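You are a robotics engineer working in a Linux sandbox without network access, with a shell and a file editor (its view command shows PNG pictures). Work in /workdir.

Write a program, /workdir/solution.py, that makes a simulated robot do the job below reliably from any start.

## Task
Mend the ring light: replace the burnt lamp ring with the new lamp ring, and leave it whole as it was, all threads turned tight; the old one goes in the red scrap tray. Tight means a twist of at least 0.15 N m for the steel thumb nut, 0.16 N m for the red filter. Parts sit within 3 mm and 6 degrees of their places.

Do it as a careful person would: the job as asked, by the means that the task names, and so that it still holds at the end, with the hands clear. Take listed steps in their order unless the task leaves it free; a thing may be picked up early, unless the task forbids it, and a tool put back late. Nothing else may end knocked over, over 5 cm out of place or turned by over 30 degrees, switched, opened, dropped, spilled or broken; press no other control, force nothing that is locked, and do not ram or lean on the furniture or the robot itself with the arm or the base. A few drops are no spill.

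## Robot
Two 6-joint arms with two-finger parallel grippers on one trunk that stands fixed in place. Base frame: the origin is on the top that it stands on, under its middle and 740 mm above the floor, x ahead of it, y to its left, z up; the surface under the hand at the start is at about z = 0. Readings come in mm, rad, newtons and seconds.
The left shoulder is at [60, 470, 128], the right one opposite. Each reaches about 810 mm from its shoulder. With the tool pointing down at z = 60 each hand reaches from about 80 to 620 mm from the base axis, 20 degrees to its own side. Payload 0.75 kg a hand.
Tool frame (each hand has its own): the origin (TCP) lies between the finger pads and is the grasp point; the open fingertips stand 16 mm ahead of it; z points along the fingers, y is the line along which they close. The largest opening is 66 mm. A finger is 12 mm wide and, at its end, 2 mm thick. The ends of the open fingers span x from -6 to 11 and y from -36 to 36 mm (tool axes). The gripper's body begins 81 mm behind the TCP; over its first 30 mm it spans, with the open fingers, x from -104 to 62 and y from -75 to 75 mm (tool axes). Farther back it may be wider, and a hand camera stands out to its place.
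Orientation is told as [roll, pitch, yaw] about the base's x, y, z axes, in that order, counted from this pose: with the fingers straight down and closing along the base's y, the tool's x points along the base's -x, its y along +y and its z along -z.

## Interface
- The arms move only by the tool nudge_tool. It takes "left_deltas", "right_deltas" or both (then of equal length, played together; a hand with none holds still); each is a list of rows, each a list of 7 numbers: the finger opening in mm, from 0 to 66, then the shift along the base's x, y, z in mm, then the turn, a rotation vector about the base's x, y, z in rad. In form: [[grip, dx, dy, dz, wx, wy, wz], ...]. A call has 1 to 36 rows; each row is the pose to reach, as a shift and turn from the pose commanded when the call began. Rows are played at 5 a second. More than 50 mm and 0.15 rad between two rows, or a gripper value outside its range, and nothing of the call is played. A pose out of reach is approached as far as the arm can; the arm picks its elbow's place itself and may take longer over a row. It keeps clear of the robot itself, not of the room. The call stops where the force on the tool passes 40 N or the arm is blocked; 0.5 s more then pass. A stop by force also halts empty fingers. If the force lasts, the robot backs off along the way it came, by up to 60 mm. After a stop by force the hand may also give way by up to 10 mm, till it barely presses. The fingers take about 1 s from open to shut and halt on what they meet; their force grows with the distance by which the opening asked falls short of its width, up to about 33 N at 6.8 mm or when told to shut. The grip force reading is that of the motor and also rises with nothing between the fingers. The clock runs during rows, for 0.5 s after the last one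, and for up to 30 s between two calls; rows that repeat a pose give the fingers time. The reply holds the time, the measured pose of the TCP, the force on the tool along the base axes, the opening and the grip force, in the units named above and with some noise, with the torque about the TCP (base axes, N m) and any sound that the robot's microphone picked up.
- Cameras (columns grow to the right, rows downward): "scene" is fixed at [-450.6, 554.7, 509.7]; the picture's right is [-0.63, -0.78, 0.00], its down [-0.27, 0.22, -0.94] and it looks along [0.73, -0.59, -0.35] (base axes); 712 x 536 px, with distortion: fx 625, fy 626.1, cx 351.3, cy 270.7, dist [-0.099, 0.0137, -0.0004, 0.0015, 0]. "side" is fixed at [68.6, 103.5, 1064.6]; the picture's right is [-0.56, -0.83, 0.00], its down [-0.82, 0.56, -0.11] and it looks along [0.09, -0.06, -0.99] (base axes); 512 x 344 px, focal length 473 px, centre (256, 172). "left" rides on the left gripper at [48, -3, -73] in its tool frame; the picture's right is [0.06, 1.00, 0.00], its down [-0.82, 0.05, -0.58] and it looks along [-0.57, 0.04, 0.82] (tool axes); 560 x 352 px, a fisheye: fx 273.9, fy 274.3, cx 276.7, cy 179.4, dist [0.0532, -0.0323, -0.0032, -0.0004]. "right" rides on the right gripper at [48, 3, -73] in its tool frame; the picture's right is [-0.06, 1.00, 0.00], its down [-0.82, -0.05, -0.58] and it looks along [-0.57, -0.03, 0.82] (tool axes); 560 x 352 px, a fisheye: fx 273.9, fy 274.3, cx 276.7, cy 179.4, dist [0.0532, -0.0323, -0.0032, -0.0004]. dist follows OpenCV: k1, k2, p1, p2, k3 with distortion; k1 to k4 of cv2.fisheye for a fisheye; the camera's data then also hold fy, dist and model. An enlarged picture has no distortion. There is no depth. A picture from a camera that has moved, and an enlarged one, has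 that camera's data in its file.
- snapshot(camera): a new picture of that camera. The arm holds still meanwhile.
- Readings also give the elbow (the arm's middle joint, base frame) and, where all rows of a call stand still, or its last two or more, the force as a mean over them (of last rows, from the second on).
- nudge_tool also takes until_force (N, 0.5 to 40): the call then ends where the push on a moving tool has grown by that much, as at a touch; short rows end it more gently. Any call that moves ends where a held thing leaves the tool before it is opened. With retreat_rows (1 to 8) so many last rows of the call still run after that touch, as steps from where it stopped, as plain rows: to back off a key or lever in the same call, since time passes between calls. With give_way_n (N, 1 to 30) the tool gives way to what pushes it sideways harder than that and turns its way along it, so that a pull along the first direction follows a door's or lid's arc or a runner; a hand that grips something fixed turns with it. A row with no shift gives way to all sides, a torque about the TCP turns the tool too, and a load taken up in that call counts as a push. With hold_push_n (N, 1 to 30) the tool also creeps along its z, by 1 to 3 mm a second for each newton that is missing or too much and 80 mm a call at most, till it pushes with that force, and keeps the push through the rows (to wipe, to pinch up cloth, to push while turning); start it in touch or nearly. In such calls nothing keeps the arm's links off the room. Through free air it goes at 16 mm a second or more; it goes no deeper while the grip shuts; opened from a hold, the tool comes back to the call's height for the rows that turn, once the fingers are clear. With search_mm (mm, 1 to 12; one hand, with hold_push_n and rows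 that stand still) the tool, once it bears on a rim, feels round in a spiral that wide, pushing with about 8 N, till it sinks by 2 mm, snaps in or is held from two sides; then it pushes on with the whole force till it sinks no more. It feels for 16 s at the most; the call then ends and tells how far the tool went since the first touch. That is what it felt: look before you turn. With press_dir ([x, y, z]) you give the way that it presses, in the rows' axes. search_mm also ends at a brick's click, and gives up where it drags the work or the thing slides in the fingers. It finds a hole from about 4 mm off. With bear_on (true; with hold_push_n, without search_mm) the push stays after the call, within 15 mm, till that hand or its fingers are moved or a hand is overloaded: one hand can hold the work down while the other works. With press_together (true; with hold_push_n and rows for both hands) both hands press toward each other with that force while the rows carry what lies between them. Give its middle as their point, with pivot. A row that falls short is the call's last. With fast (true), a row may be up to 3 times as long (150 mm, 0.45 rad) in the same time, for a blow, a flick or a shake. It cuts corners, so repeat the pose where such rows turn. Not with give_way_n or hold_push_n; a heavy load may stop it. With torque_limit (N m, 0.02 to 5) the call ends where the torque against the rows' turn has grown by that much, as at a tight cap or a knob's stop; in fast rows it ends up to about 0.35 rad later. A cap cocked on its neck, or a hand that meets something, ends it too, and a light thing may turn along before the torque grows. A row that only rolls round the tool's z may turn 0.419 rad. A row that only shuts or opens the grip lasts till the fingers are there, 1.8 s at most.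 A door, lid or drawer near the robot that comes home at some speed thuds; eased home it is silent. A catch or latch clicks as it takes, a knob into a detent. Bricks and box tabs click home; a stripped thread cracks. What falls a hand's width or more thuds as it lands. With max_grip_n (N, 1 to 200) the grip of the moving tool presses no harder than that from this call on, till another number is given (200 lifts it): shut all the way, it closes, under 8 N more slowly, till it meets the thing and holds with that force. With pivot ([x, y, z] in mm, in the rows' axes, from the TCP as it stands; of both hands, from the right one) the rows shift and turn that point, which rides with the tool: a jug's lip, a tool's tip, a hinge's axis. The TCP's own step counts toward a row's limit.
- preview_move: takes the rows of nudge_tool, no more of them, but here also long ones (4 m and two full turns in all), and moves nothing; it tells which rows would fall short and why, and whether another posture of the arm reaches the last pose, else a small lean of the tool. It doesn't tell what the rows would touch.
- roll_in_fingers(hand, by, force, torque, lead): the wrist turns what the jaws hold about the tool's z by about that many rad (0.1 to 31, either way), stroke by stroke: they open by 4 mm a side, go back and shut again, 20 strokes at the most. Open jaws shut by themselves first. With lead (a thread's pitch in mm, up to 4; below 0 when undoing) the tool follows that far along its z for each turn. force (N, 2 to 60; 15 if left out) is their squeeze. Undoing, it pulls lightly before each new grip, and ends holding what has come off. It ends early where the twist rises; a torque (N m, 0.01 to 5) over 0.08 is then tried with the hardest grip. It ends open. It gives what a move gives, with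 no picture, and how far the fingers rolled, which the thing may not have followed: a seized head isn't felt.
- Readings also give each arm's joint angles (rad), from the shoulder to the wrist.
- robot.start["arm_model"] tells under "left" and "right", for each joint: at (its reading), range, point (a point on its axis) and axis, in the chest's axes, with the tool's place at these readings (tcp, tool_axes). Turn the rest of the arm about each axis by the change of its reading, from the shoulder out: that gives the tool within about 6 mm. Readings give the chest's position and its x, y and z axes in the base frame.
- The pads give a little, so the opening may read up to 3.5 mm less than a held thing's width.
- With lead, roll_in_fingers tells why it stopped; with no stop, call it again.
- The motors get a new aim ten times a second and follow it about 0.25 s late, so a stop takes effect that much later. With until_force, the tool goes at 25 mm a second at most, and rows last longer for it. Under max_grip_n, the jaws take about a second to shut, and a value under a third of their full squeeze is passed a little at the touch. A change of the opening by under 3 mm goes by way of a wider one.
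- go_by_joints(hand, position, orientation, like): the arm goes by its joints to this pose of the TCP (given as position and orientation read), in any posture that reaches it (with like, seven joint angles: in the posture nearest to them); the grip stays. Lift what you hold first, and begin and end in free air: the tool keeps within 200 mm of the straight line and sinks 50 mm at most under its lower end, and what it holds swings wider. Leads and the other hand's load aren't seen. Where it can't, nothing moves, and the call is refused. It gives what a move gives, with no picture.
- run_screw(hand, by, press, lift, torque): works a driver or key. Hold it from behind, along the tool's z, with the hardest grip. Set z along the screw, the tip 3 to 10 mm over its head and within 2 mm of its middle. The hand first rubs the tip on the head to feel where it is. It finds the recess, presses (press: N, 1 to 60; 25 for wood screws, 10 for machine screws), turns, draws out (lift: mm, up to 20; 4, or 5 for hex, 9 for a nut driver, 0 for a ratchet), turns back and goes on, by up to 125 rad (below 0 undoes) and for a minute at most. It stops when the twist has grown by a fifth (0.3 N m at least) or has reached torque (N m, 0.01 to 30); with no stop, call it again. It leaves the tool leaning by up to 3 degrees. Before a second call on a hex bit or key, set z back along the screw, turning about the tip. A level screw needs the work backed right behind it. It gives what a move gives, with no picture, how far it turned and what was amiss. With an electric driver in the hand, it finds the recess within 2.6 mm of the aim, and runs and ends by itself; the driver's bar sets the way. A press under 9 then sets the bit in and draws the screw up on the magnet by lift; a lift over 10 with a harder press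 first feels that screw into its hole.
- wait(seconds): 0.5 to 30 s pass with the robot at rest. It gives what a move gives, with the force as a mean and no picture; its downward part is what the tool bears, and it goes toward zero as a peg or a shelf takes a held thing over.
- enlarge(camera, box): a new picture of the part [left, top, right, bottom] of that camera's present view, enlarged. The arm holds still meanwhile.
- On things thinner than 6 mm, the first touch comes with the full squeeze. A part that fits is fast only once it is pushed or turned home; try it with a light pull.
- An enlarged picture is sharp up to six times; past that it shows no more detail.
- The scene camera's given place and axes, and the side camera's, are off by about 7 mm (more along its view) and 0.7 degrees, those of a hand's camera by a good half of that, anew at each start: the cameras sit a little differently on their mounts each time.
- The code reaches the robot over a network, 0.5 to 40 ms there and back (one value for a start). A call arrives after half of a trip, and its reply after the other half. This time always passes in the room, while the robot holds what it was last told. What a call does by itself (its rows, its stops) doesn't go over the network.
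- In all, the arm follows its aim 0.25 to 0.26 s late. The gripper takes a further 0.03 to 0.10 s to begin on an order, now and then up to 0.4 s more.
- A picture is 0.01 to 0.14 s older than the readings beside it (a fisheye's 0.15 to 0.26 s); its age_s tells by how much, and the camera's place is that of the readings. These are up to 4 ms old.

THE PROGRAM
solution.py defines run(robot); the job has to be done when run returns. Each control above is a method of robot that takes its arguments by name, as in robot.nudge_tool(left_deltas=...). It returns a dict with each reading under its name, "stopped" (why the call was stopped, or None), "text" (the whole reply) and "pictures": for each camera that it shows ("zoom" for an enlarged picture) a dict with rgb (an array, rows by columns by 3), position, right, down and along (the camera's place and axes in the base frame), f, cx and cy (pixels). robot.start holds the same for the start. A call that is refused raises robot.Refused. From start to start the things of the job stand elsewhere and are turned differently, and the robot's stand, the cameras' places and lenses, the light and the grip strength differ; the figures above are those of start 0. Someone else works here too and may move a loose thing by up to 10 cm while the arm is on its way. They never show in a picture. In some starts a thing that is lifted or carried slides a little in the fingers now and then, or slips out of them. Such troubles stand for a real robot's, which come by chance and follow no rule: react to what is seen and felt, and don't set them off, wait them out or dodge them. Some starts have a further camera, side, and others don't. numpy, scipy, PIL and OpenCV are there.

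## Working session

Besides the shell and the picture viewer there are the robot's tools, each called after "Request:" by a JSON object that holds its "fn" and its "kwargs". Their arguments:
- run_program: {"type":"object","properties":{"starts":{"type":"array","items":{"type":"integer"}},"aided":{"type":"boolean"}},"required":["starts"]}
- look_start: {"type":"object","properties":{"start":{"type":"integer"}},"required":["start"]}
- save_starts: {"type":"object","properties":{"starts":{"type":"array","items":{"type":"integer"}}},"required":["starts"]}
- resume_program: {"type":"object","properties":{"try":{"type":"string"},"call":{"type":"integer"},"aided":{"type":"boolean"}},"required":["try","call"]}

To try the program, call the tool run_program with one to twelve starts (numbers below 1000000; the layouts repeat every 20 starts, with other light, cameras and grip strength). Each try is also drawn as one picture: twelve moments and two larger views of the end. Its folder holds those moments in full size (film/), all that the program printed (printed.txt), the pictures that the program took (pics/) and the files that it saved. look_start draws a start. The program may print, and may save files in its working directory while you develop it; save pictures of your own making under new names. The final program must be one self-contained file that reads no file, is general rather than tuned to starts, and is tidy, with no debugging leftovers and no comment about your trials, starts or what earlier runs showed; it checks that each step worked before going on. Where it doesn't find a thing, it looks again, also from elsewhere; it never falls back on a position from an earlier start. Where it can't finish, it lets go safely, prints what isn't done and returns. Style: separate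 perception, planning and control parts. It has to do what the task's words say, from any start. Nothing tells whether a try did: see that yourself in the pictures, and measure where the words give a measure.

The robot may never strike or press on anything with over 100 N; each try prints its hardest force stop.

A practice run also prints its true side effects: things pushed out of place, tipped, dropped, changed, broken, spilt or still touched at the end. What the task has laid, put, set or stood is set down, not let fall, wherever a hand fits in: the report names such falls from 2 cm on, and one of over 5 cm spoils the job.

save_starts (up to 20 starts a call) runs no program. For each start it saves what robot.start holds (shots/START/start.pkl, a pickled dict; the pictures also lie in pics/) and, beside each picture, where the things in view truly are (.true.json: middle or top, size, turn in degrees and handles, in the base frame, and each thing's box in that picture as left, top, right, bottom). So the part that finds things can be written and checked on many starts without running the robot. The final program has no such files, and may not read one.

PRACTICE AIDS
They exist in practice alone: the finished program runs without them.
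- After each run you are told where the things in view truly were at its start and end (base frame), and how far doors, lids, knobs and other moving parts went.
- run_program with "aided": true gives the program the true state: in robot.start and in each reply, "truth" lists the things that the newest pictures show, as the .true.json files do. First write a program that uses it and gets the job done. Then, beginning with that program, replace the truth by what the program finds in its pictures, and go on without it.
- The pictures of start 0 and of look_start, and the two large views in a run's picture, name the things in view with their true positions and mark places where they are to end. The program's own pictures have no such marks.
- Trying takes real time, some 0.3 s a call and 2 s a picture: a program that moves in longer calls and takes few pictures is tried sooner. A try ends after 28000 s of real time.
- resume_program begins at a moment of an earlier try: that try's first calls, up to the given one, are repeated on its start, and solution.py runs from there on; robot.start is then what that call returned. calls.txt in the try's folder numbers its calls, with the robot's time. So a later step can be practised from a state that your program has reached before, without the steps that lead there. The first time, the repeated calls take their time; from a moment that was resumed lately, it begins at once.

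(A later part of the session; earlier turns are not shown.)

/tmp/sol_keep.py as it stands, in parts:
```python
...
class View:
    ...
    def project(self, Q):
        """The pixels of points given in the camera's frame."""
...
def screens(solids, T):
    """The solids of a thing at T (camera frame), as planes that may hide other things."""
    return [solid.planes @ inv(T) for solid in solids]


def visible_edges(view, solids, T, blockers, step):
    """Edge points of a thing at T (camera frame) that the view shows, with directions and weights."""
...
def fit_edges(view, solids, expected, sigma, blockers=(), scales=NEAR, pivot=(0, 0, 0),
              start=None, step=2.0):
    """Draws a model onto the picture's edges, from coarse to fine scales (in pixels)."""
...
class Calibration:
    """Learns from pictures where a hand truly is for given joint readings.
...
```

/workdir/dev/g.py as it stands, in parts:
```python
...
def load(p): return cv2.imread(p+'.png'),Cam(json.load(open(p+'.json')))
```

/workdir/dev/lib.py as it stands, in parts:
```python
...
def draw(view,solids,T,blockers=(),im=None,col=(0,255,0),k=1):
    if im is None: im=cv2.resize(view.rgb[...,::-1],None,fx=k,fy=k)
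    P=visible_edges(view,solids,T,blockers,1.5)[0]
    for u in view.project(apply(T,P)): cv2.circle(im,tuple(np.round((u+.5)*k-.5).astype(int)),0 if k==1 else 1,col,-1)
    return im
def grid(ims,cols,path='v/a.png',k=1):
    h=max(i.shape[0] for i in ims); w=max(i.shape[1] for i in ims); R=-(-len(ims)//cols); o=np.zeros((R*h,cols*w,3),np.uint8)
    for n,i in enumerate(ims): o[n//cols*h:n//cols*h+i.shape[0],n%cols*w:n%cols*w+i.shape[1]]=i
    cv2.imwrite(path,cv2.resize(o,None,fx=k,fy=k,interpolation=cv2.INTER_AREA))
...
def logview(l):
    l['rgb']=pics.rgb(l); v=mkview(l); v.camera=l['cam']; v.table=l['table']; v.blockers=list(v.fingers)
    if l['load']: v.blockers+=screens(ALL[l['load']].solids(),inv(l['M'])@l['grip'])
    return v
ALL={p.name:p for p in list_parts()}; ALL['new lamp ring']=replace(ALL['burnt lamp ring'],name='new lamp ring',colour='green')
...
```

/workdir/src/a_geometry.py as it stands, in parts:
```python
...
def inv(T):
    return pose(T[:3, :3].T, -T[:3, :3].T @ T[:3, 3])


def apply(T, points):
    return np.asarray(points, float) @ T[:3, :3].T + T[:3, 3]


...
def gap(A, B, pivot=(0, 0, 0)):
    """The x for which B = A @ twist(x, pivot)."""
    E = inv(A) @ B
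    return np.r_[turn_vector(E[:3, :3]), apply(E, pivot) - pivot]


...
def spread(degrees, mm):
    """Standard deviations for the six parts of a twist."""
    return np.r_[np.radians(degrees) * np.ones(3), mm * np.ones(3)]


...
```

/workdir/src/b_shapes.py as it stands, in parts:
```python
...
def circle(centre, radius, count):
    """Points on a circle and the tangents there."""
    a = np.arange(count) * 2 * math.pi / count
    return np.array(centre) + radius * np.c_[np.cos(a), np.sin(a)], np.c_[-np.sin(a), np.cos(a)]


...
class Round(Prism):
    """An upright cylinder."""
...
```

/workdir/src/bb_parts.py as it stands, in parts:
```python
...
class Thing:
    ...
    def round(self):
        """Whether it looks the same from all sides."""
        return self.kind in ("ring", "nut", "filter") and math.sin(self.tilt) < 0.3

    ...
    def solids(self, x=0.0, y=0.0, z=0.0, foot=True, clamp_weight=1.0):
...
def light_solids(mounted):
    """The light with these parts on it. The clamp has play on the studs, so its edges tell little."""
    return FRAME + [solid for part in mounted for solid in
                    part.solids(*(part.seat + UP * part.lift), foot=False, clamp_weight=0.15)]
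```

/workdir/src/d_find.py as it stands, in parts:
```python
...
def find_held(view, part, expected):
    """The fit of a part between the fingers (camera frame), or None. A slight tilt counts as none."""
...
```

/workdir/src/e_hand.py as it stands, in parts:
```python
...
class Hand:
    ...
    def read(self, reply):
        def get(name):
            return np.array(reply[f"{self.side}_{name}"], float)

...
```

View /workdir/v/a.png

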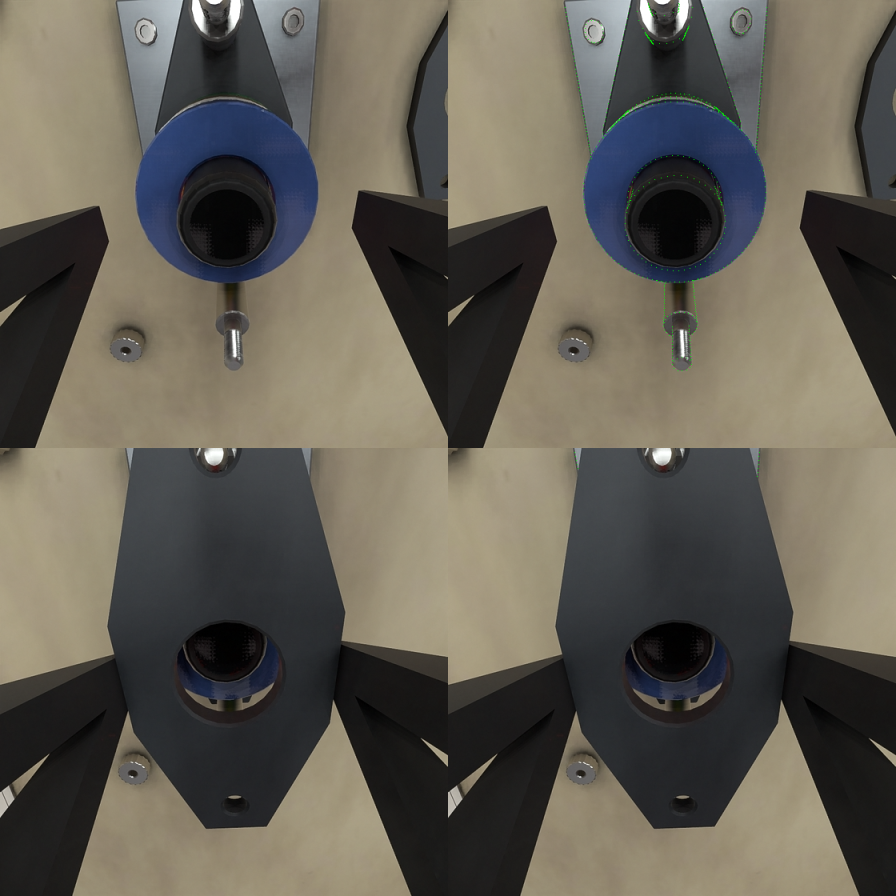

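```bash
cd /workdir; cat src/b_shapes.py; cat > dev/t61.py <<'E'
exec(open('/workdir/dev/lib.py').read())
import glob
for run in sorted(glob.glob('runs/031_*')):
    L=pics.load(run); out=[]
    for l in L:
        if l['load']=='lamp clamp' and np.linalg.norm((l['cam']@inv(l['M']))[:2,3]-l['light'][:2,3])<15:
            v=logview(l); sol=light_solids([ALL[n] for n in l['mounted']]); T=inv(v.camera)@l['light']
            P=visible_edges(v,sol,T,v.blockers,2.0)[0]
            out.append('%d:%d'%(l['n'],len(P))+('%s'%gap(T,l['T'],Calibration.PIVOT)[3:].round(1) if 'T' in l else ''))
    print(run[5:],*out)
E
python3 dev/t61.py; grep -n -A32 "set_on left lamp clamp" runs/031_start91/log.txt | head -50 | cut -c1-170
```

```text
# ======================================================================================
# Shapes
# ======================================================================================

def circle(centre, radius, count):
    """Points on a circle and the tangents there."""
    a = np.arange(count) * 2 * math.pi / count
    return np.array(centre) + radius * np.c_[np.cos(a), np.sin(a)], np.c_[-np.sin(a), np.cos(a)]


def lifted(points, z):
    return np.c_[points, np.full(len(points), z)]


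class Prism:
    """A convex solid with upright sides; bores are (x, y, radius). Its edges count by weight."""

    def __init__(self, outline, z0, z1, bores=(), weight=1.0, foot=True):
        self.outline = np.array(outline, float)
        self.z0, self.z1, self.bores, self.weight, self.foot = z0, z1, bores, weight, foot
        sides = np.roll(self.outline, -1, 0) - self.outline
        self.lengths = np.linalg.norm(sides, axis=1)
        self.tangents = sides / self.lengths[:, None]
        self.normals = np.c_[self.tangents[:, 1], -self.tangents[:, 0]]
        walls = np.c_[lifted(self.normals, 0), -(self.normals * self.outline).sum(1)]
        self.planes = np.r_[walls, [[0, 0, 1, -z1], [0, 0, -1, z0]]]

    def rim(self, step):
        counts = np.maximum(1, np.round(self.lengths / step)).astype(int)
        side = np.repeat(np.arange(len(counts)), counts)
        along = np.concatenate([(np.arange(n) + 0.5) / n for n in counts]) * self.lengths[side]
        return self.outline[side] + self.tangents[side] * along[:, None], self.tangents[side]

    def flanks(self, eye):
        facing = ((eye[:2] - self.outline) * self.normals).sum(1) > 0
        return self.outline[facing != np.roll(facing, 1)]

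    def edges(self, eye, step):
        """Points on the edges that face an eye, and the edges' directions there."""
        rim, tangents = self.rim(step)
        facing = ((eye[:2] - rim) * np.c_[tangents[:, 1], -tangents[:, 0]]).sum(1) > 0
        found = []
        for z, face_seen, wanted in ((self.z1, eye[2] > self.z1, True),
                                     (self.z0, eye[2] < self.z0, self.foot or eye[2] < self.z0)):
            seen = (facing | face_seen) & wanted
            found.append((lifted(rim[seen], z), lifted(tangents[seen], 0)))
            for x, y, radius in self.bores if face_seen else ():
                points, along = circle((x, y), radius, max(14, int(2 * math.pi * radius / step)))
                found.append((lifted(points, z), lifted(along, 0)))
        heights = np.arange(self.z0 + step / 2, self.z1 - step / 4, step)
        for corner in self.flanks(eye):
            found.append((np.c_[np.tile(corner, (len(heights), 1)), heights],
                          np.tile(UP, (len(heights), 1))))
        return tuple(np.concatenate(column) for column in zip(*found))


class Round(Prism):
    """An upright cylinder."""

    def __init__(self, radius, z0, z1, at=(0, 0), bore=0, **options):
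        self.centre, self.radius = np.array(at, float), radius
        bores = [(*at, bore)] if bore else ()
        super().__init__(circle(at, radius, 18)[0], z0, z1, bores, **options)

    def rim(self, step):
        return circle(self.centre, self.radius, max(10, int(2 * math.pi * self.radius / step)))

    def flanks(self, eye):
        towards = eye[:2] - self.centre
        distance = np.linalg.norm(towards)
        if distance <= self.radius:
            return []
        a = math.atan2(towards[1], towards[0]) + np.array([-1, 1]) * math.acos(self.radius / distance)
        return self.centre + self.radius * np.c_[np.cos(a), np.sin(a)]


class Knurled(Round):
    """A cylinder with upright ridges."""

    def flanks(self, eye):
        ridges = circle(self.centre, self.radius, 20)[0]
        return ridges[((eye[:2] - ridges) * (ridges - self.centre)).sum(1) > 0]


class Wire:
    """Straight edges that hide nothing."""

    weight = 1.0
    planes = np.array([[0.0, 0.0, 0.0, 1.0]])

    def __init__(self, segments):
        self.segments = np.array(segments, float)

    def edges(self, eye, step):
        points, directions = [], []
        for a, b in self.segments:
            length = np.linalg.norm(b - a)
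            along = np.linspace(0.1, 0.9, max(4, int(2 * length / step)))
            points.append(a + (b - a) * along[:, None])
            directions.append(np.tile((b - a) / length, (len(along), 1)))
        return np.concatenate(points), np.concatenate(directions)


class Moved:
    """A solid that is given another pose within its thing's frame."""

    def __init__(self, solid, T):
        self.solid, self.T = solid, T
        self.weight, self.planes = solid.weight, solid.planes @ inv(T)

    def edges(self, eye, step):
        points, directions = self.solid.edges(apply(inv(self.T), eye), step)
        return apply(self.T, points), directions @ self.T[:3, :3].T


def block(half_x, half_y, z0, z1, **options):
    corners = [(half_x, -half_y), (half_x, half_y), (-half_x, half_y), (-half_x, -half_y)]
    return Prism(corners, z0, z1, **options)


def lozenge(z0, z1, **options):
    """The outline that the lamp clamp and the shelf under the rings share."""
    half = [(26, -14), (26, 14), (10, 52.9), (-10, 52.9)]
    return Prism(half + [(-x, -y) for x, y in half], z0, z1, **options)


# The gripper, in its tool frame.
TIP = 16.0              # the fingertips stand this far ahead of the TCP
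WIDEST = 66.0


def finger_edges(width):
    """The edges of the two fingers that the hand's camera sees in outline."""
    edges = [[(8.5, -0.18, 16), (-1.4, -0.18, 16.1)],
             [(-1.6, -0.15, 15.7), (-14.5, 3.43, -19.6)],
             [(8.63, 1.9, 15.1), (15.8, 17.37, -20.4)]]
    return [Wire([[(x, side * (width / 2 + y), z) for x, y, z in edge]
                  for edge in edges for side in (1, -1)])]


def finger_hulls(width):
    """The bounding planes of each finger, a little generous."""
    levels = ((17, (-3.5, 10.5), (-0.8, 3)), (-45, (-27, 25), (3, 30)), (-80, (-33, 37), (3, 30)))
    hulls = []
    for side in (1, -1):
        corners = [(x, side * (width / 2 + y), z) for z, xs, ys in levels for x in xs for y in ys]
        hulls.append(np.unique(ConvexHull(corners).equations.round(6), axis=0))
    return hulls


031_start120 225:49[ 0.3  0.8 -0.1] 510:45[ 0.2  0.5 -0.8] 513:46[-1.5 -0.9 -0.6] 517:41[1.4 0.6 0.7] 520:40[-0.1  0.4 -0.7] 522:48[-0.4 -0.6  2.2]
031_start121 244:107[-0.  -0.4 -1.3] 537:71[-1.6 -0.6 -0.3] 539:80[3.3 2.3 0.5] 542:78[-1.  -2.1 -0.7] 546:88[-0.3  0.8  0.4] 548:78[ 0.1 -0.7 -0.3] 550:85[-0.3  0.5  1. ]
031_start122 231:110[-0.1 -0.3 -1.8] 519:108[-0.9 -0.3 -1.1] 522:113[1.1 0.6 0.1] 524:113[-1.3 -0.9 -0. ] 528:112[0.2 0.3 0.5] 530:117[-0.8  0.1  1.5]
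031_start124 230:66[-0.5  0.4 -1.7] 507:66[-1.5  0.1 -0.9] 509:72[2.9 0.7 0.8] 513:75[-0.4 -0.1 -0.3] 515:85[-0.3 -0.3  1. ]
031_start125 233:110[-0.8 -0.3 -1.9] 504:106[-0.4  0.2 -0.6] 506:109[1.1 0.2 0.7] 511:110[-1.1  1.6 -0.2] 515:108[ 1.3 -1.  -0.5] 517:108[-1.5 -0.4  0. ] 519:133[0.3 0.2 0.6]
031_start126 249:55[-0.7 -0.3 -1.5] 511:67[ 1.8  0.7 -0.9] 514:66[-1.2 -0.9 -0.1] 516:66[-0.4  0.5  0. ] 518:64[-0.1 -0.6 -0.2] 520:94[0.1 0.5 1.1]
031_start127 282:39[ 0.8 -1.7 -0.4] 587:38[ 0.4  0.  -0.6] 589:44[-0.1  0.1  0.3] 591:50[0.  1.1 0.2]
031_start128 323:44[ 0.8 -0.5 -0.9] 610:39[ 0.4 -0.   1.8] 613:47[-0.5  0.5 -2.2] 616:42[-0.2 -1.4 -0.6] 619:47[-0.4  0.6  2.2] 621:128[ 0.  -0.7 -3.1]
031_start129 244:60[-0.4 -0.9 -1.5] 517:58[ 1.6  0.7 -0.2] 522:64[-1.9 -0.3  0. ] 525:60[-1.5 -0.7 -0.1] 527:59[ 2.3  1.7 -0.6] 529:60[-1.  -0.8 -0.3] 531:68[-0.2 -0.4  0.1]
031_start83 255:36[-0.3  0.4 -1.1] 550:38[ 0.1  0.3 -0.5] 553:40[ 0.9  0.5 -0.5] 555:52[-0.5  0.3  1.3]
031_start91 263:43[-0.3  0.  -1.1] 570:49[-1.5 -0.  -1.3] 575:54[ 0.8 -0.6 -0.1] 579:51[0.8 0.8 0.3] 584:50[ 0.7  1.3 -0.1] 588:55[-1.5 -0.5  0.4] 590:55[ 0.9 -1.1  0.7] 594:45[-0.3  0.6 -0.6] 597:52[ 0.5 -0.7 -0.2] 599:57[-0.1 -0.8  1.2]
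031_start93 240:13[-0.6 -0.  -0.7] 505:8 507:9 509:6 511:9 513:9 515:9
487: 566  895   > set_on left lamp clamp -1.59
488- 569  901    travel left [362.8  84.3 159.2]/-91 [-0.3  0.1  0.8] 
489- 570  901    grip [0.  0.  0.2 0.1 0.9 0.3] w 51.2 at [363.2  87.9 140.2] [([362.0, 80.0, 144.0], -90.0, 0)]
490- 570  901    sight 0.91 [-0.   0.   0.  -1.5 -0.  -1.3]
491- 574  906    settle 0.6 False [ 0.3 -0.6  0.8]
492- 575  906    grip [0.  0.  0.2 0.1 1.  0.3] w 51.2 at [362.7  88.8 132.6] [([360.0, 81.0, 135.0], -90.0, 0)]
493- 575  906    sight 0.92 [-0.  -0.1  0.   0.8 -0.6 -0.1]
494- 578  910    settle 0.6 True [-0.4  0.3  0.7]
495- 579  910    grip [0.2 0.  0.2 0.1 0.9 0.3] w 51.2 at [363.3  87.8 132.8] [([360.0, 79.0, 135.0], -90.0, 1)]
496- 579  910    sight 0.92 [ 0.  -0.1 -0.2  0.8  0.8  0.3]
497- 583  915    settle 0.6 False [ 0.5  0.3 -0.2]
498- 584  915    grip [ 0.2 -0.   0.2  0.1  0.9  0.3] w 51.2 at [362.4  87.8 133.7] [([359.0, 79.0, 136.0], -90.0, 1)]
499- 584  915    sight 0.91 [ 0.1 -0.1  0.2  0.7  1.3 -0.1]
500- 587  919    settle 0.6 True [-0.2 -0.4 -1. ]
501- 588  919    grip [0.2 0.  0.2 0.1 1.  0.3] w 51.2 at [363.1  88.6 134.5] [([361.0, 81.0, 136.0], -90.0, 0)]
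502- 588  919    sight 0.90 [-0.   0.   0.1 -1.5 -0.5  0.4]
503- 589  922    push [-0.4  1.   1.2] [363.1  83.4 139. ] yaw -91 w 51.2 F [ 2.7 -4.3  0.9] tw 0.04
504- 590  922    grip [0.4 0.1 0.3 0.1 0.9 0.3] w 51.2 at [363.3  87.1 120.8] [([360.0, 79.0, 123.0], -90.0, 0)]
505- 590  922    sight 0.80 [-0.   0.  -0.1  0.9 -1.1  0.7]
506- 591  923    push [ 0.2  0.4 -2.2] [362.6  84.2 134.4] yaw -91 w 51.2 F [ 1.7 -1.7  4.8] tw 0.05
507- 591  923    touch False 7.2 [ 1.7 -1.7  4.8]
508- 591  923   ! set_on the lamp clamp sticks
509- 591  923  > clear_hands
510- 592  925   push [-0.1  0.2 -0. ] [362.8  84.  170. ] yaw -91 w 51.2 F [-2.4  3.  -3.3] tw -0.02
511- 592  925  > put_on lamp clamp
512- 592  925   > fetch left lamp clamp
513: 592  925   > set_on left lamp clamp -1.59
514- 593  926    travel left [362.8  84.5 159.2]/-91 [ 1.   1.1 -0.2] 
515- 594  926    grip [0.5 0.  0.2 0.1 1.  0.3] w 51.2 at [361.9  87.  141.2] [([359.0, 78.0, 144.0], -90.0, 0)]
516- 594  926    sight 0.92 [ 0.   0.   0.  -0.3  0.6 -0.6]
517- 596  929    settle 0.6 True [-0.   0.1 -1.4]
518- 597  929    grip [0.5 0.1 0.2 0.1 1.  0.3] w 51.2 at [363.   88.  134.9] [([360.0, 80.0, 137.0], -90.0, 0)]
519- 597  929    sight 0.92 [-0.  -0.  -0.1  0.5 -0.7 -0.2]
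520- 598  932    push [ 0.1 -0.1  1.4] [362.7  84.6 138.7] yaw -91 w 51.2 F [ 2.9 -4.1  0.7] tw 0.02
521- 599  932    grip [0.6 0.  0.2 0.1 0.9 0.4] w 51.2 at [362.8  88.2 120.6] [([361.0, 80.0, 122.0], -90.0, 0)]
522- 599  932    sight 0.79 [ 0.  -0.3 -0.1 -0.1 -0.8  1.2]
523- 600  934    push [-0.1 -0.9  0.6] [362.9  85.4 131.6] yaw -91 w 51.2 F [-3.5  3.1 -1.7] tw 0.01
524- 601  935    push [-0.1 -0.9  1.7] [362.9  85.4 128.5] yaw -91 w 51.2 F [ 0.3 -1.6 -0.3] tw 0.07
525- 602  936    push [-0.1 -0.9 -0. ] [362.9  85.4 128.2] yaw -91 w 51.2 F [ 2.2 -0.9  1.7] tw 0.10
526- 603  937    push [-0.2 -0.8 -1.3] [362.9  85.4 127.5] yaw -91 w 51.2 F [-5.1  6.2 -1.9] tw 0.00
527- 604  938    push [-0.2 -0.8 -3.2] [362.9  85.4 127.4] yaw -91 w 51.2 F [ 2.3 -3.5  8.2] tw 0.04
528- 604  938    touch True 0.2 [ 2.3 -3.5  8.2]
529- 606  941   push [-0.9  1.   1.6] [363.7  84.5 147.4] yaw -91 w 66.1 F [ 2.8 -3.7  0.4] tw -0.01
530- 607  941   sight 0.68 [-0.3  0.2  0.2 -0.7  1.5 -0.9]
531- 607  941   lift lamp clamp 0.23 [(113.0, -90.0, 0)] 
532- 607  941  > put_on left thumb nut
533- 607  941   > fetch left left thumb nut
534- 607  941    > pick_up left left thumb nut
535- 608  945     travel left [339.8 247.2  62. ]/-131 [ 0.4 -0.1 -0.5] 
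536- 610  946     find left thumb nut [341.4 249.1   0. ]/-41  [([338.0, 242.0, 8.0], -54.0, 0), ([407.0, 231.0, 8.0], 76.0, 0)]
```

```bash
cd /workdir; grep -n "screens(" src/*.py; cat > dev/t62.py <<'E'
exec(open('/workdir/dev/lib.py').read())
import glob
def pierced(solid,T,m=1):
    r=solid.bores[0][2]; a=(r-m)*math.cos(math.pi/8)
    return [np.r_[solid.planes,[[-x,-y,0,a]]]@inv(T) for x,y in circle((0,0),1,8)[0]]
R={}
for run in sorted(glob.glob('runs/031_*')):
    L=pics.load(run); t0=[t for l in L[:12] for t in l['truth'] if t['name']=='reflector ring'][0]['centre']
    for l in L:
        if l['load'] and l['load'] not in('red filter',) and 'nut' not in l['load'] and np.linalg.norm((l['cam']@inv(l['M']))[:2,3]-l['light'][:2,3])<15 and l['model'] is None:
            nm={'new lamp ring':'lamp ring'}.get(l['load'],l['load']); tr=[t for t in l['truth'] if t['name']==nm]
            if not tr or (nm!='lamp clamp' and l['n']%3): continue
            v=logview(l); part=ALL[l['load']]; sol=light_solids([ALL[n] for n in l['mounted']]); T=inv(v.camera)@l['light']
            fh=find_held(v,part,inv(l['M'])@l['grip'])
            if fh is None: continue
            row=[]
            for bl in (screens(part.solids(),fh.T),pierced(part.solids()[0],fh.T)):
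                f=fit_edges(v,sol,T,spread(.5,3),v.fingers+bl,pivot=Calibration.PIVOT)
                p=l['light'][:3,:3]@apply(inv(f.T)@fh.T,(0,0,part.height/2)); row+=[*(p-np.array(tr[0]['centre'])+[t0[0],t0[1],0]),f.score]
            R.setdefault(nm=='lamp clamp',[]).append(row)
            if '93' in run and nm=='lamp clamp': print(l['n'],np.array(row))
for k,r in R.items():
    r=np.array(r); print(k,len(r),'mean',r.mean(0),'std',r.std(0),'min',r.min(0),'max',r.max(0),sep='\n  ')
E
time python3 dev/t62.py
```

```text
src/c_vision.py:79:def screens(solids, T):
src/d_find.py:229:    seat, blockers = light @ shift(*part.seat), view.blockers + screens(light_solids(others), light)
src/dd_plan.py:32:        steep = unhidden(Q, slant[cells] < 0.6, screens([block(35, 65, 0, 140)], inv(view.camera) @ light))
src/e_hand.py:125:            view.blockers += screens(self.load.solids(), inv(self.calibration.mount) @ self.grip)
src/f_job.py:178:        view.blockers = view.fingers + screens(part.solids(), fit.T)
240 [ 0.47  1.14  0.97  0.86 -0.03  0.5   0.86  0.67]
505 [-0.78 -0.29  0.69  0.   -0.68 -2.22  1.43  0.66]
507 [-0.27 -0.1   1.64  0.    0.38 -1.26  2.54  0.62]
509 [ 1.17 -0.42  0.91  0.    0.17 -1.29  0.73  0.61]
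511 [-0.49 -0.45  1.05  0.    0.53 -1.82  1.47  0.63]
513 [-0.97 -0.14  1.15  0.    0.15 -1.22  1.53  0.63]
515 [-0.73  0.35  0.99  0.    0.09 -0.88  1.8   0.61]
True
  75
  mean
  [-0.17  0.03  1.42  0.8  -0.14 -0.06  1.01  0.76]
  std
  [0.6  0.84 0.66 0.24 0.5  0.93 0.75 0.07]
  min
  [-1.42 -2.28 -1.04  0.   -1.28 -2.4  -2.24  0.57]
  max
  [1.33 1.3  2.55 0.95 1.74 2.07 2.54 0.91]
False
  89
  mean
  [-0.1   0.04  0.27  0.76 -0.08 -0.01  0.45  0.75]
  std
  [0.34 0.59 0.99 0.05 0.33 0.57 1.01 0.06]
  min
  [-0.82 -1.27 -4.56  0.68 -0.77 -1.26 -4.5   0.64]
  max
  [0.75 2.03 2.11 0.87 0.76 1.88 2.54 0.86]
real	1m31.029s
user	1m30.076s
sys	0m0.419s
```

```bash
cd /workdir; cat > dev/t63.py <<'E'
exec(open('/workdir/dev/lib.py').read())
def pierced(solid,T,m=1):
    r=solid.bores[0][2]; a=(r-m)*math.cos(math.pi/8)
    return [np.r_[solid.planes,[[-x,-y,0,a]]]@inv(T) for x,y in circle((0,0),1,8)[0]]
ims=[]
for run,ns in (('031_start93',(492,505)),('031_start125',(506,517))):
  for l in pics.load(run):
    if l['n'] in ns:
        v=logview(l); sol=light_solids([ALL[n] for n in l['mounted']]); T=inv(v.camera)@l['light']; bl=v.fingers
        if l['load']:
            part=ALL[l['load']]; fh=find_held(v,part,inv(l['M'])@l['grip']); bl=v.fingers+pierced(part.solids()[0],fh.T)
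        f=fit_edges(v,sol,T,spread(.5,3),bl,pivot=Calibration.PIVOT)
        v.rgb=np.uint8(255*(v.rgb/255.)**.5); im=draw(v,sol,f.T,bl,k=2); ims.append(im[300:750,330:780])
grid(ims,2,k=1)
E
python3 dev/t63.py
```

```text
(no output)
```

View /workdir/v/a.png

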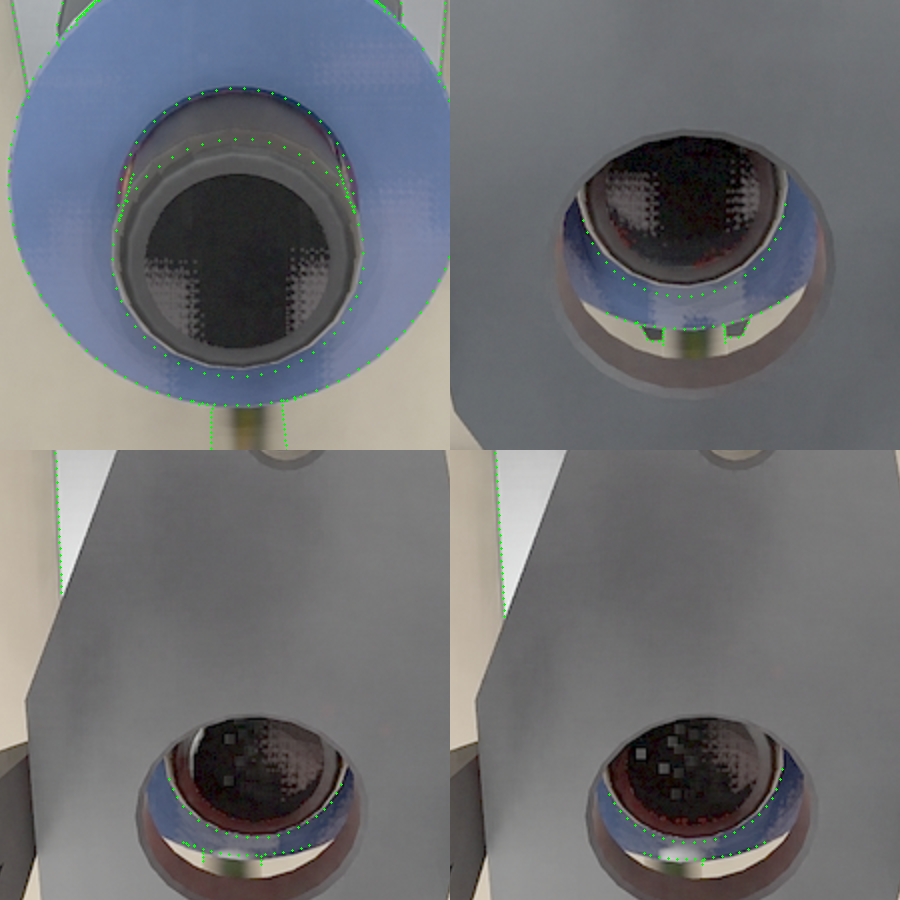

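```bash
cd /workdir; cat > dev/t64.py <<'E'
exec(open('/workdir/dev/lib.py').read())
import glob
rs=np.arange(8,14.1,.1); zs=np.arange(112,130.1,.25); acc=np.zeros((3,len(zs),len(rs))); n=0
for run in sorted(glob.glob('runs/031_*')):
    for l in pics.load(run):
        if not l['load'] and 'T' in l and l['model'] is None and l['mounted'] and 'lamp clamp' not in l['mounted'] and 'red filter' not in l['mounted'] and l['n']%2:
            v=logview(l); T=l['T']; eye=inv(T)[:3,3]; a0=math.atan2(eye[1],eye[0]); n+=1
            for k,aa in enumerate((np.linspace(-.9,.9,19),np.r_[np.linspace(1.2,1.9,9),-np.linspace(1.2,1.9,9)],np.linspace(2.2,4.1,19))):
                Z,R_,A=np.meshgrid(zs,rs,a0+aa,indexing='ij'); S=[]
                for d in(-.2,.2):
                    P=np.stack([(R_+d)*np.cos(A),(R_+d)*np.sin(A),Z],-1).reshape(-1,3); u=v.project(apply(T,P)).astype(np.float32).reshape(len(zs),-1,2)
                    S.append(cv2.remap(v.tone,u,None,cv2.INTER_LINEAR))
                acc[k]+=np.minimum(np.linalg.norm(S[1]-S[0],axis=2),25).reshape(Z.shape).mean(2)
acc/=n; print(n); tot=acc.sum(0)
for i,j in zip(*np.where(tot==ndimage.maximum_filter(tot,7))): print(zs[i],round(rs[j],1),acc[:,i,j])
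ims=[cv2.applyColorMap(np.uint8(np.clip(a/a.max()*255,0,255))[::-1],cv2.COLORMAP_JET) for a in (*acc,tot)]; grid(ims,4,k=4)
E
time python3 dev/t64.py
```

```text
75
112.0 13.9 [ 8.9  11.69  6.05]
125.25 11.5 [13.12 22.74 20.67]
125.75 8.8 [20.07 18.03 21.19]
125.75 10.7 [21.43 21.95 19.59]
126.5 13.7 [6.04 3.91 5.44]
127.75 9.7 [15.93  9.06 16.1 ]
real	0m13.519s
user	0m21.752s
sys	0m0.372s
```

View /workdir/v/a.png

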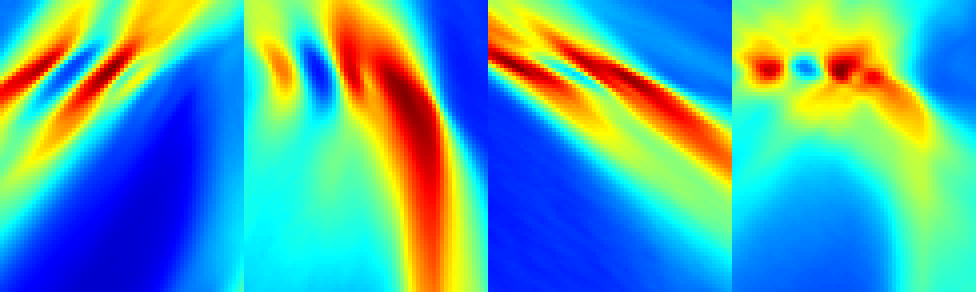

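```bash
cd /workdir; cat > dev/t65.py <<'E'
exec(open('/workdir/dev/lib.py').read())
import glob
def pierced(solid,T,m=1):
    r=solid.bores[0][2]; a=(r-m)*math.cos(math.pi/8)
    return [np.r_[solid.planes,[[-x,-y,0,a]]]@inv(T) for x,y in circle((0,0),1,8)[0]]
R={}; F0=list(FRAME); F1=F0[:4]+[Round(12.3,62,123.7,weight=.7,foot=False),Round(10.7,123.7,125.8,bore=8.8,foot=False)]+F0[5:]
F2=F0[:4]+[Round(12.3,62,123.7,weight=.7,foot=False),Round(10.7,123.7,125.8,bore=8.8,foot=False,weight=3)]+F0[5:]
for run in sorted(glob.glob('runs/031_*')):
    L=pics.load(run); t0=[t for l in L[:12] for t in l['truth'] if t['name']=='reflector ring'][0]['centre']
    for l in L:
        if l['load'] and l['load'] not in('red filter',) and 'nut' not in l['load'] and np.linalg.norm((l['cam']@inv(l['M']))[:2,3]-l['light'][:2,3])<15 and l['model'] is None:
            nm={'new lamp ring':'lamp ring'}.get(l['load'],l['load']); tr=[t for t in l['truth'] if t['name']==nm]
            if not tr or (nm!='lamp clamp' and l['n']%3): continue
            v=logview(l); part=ALL[l['load']]; T=inv(v.camera)@l['light']
            fh=find_held(v,part,inv(l['M'])@l['grip'])
            if fh is None: continue
            row=[]
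            for FRAME,bl in ((F0,screens(part.solids(),fh.T)),(F1,pierced(part.solids()[0],fh.T)),(F2,pierced(part.solids()[0],fh.T))):
                sol=light_solids([ALL[n] for n in l['mounted']])
                f=fit_edges(v,sol,T,spread(.5,3),v.fingers+bl,pivot=Calibration.PIVOT)
                p=l['light'][:3,:3]@apply(inv(f.T)@fh.T,(0,0,part.height/2)); row+=[*(p-np.array(tr[0]['centre'])+[t0[0],t0[1],0]),f.score]
            R.setdefault(nm=='lamp clamp',[]).append(row)
            if '93' in run and nm=='lamp clamp': print(l['n'],np.array(row))
for k,r in R.items():
    r=np.array(r); print(k,len(r),'mean',r.mean(0),'std',r.std(0),'min',r.min(0),'max',r.max(0),sep='\n  ')
E
time python3 dev/t65.py
```

```text
240 [ 0.47  1.14  0.97  0.86  0.05 -0.29  1.39  0.64  0.18 -0.05  0.48  0.64]
505 [-0.78 -0.29  0.69  0.   -0.61 -0.15 -1.09  0.56 -0.53  0.19 -1.48  0.56]
507 [-0.27 -0.1   1.64  0.    0.51  0.45  0.32  0.62  0.56  0.64  0.08  0.63]
509 [ 1.17 -0.42  0.91  0.    0.22  0.25 -1.    0.59  0.2   0.58 -1.43  0.61]
511 [-0.49 -0.45  1.05  0.    0.52 -0.13 -0.63  0.57  0.6   0.62 -2.17  0.6 ]
513 [-0.97 -0.14  1.15  0.    0.15  0.17 -0.62  0.62  0.14  0.45 -1.03  0.6 ]
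515 [-0.73  0.35  0.99  0.    0.11  1.03 -1.03  0.6   0.14  1.36 -1.63  0.61]
True
  75
  mean
  [-0.17  0.03  1.42  0.8  -0.08  0.13  0.55  0.72 -0.03  0.03  0.21  0.7 ]
  std
  [0.6  0.84 0.66 0.24 0.39 0.47 0.81 0.06 0.38 0.53 0.93 0.06]
  min
  [-1.42 -2.28 -1.04  0.   -0.94 -1.2  -2.38  0.53 -0.89 -1.28 -2.89  0.56]
  max
  [1.33 1.3  2.55 0.95 0.82 1.16 2.13 0.84 0.85 1.36 2.3  0.82]
False
  89
  mean
  [-0.1   0.04  0.27  0.76 -0.1   0.02  0.1   0.73 -0.1   0.04 -0.06  0.7 ]
  std
  [0.34 0.59 0.99 0.05 0.33 0.46 1.05 0.05 0.34 0.42 1.04 0.04]
  min
  [-0.82 -1.27 -4.56  0.68 -0.75 -1.25 -4.61  0.58 -0.76 -1.06 -4.71  0.57]
  max
  [0.75 2.03 2.11 0.87 0.81 1.46 2.41 0.81 0.83 1.49 2.35 0.8 ]
real	2m3.075s
user	2m2.500s
sys	0m0.332s
```

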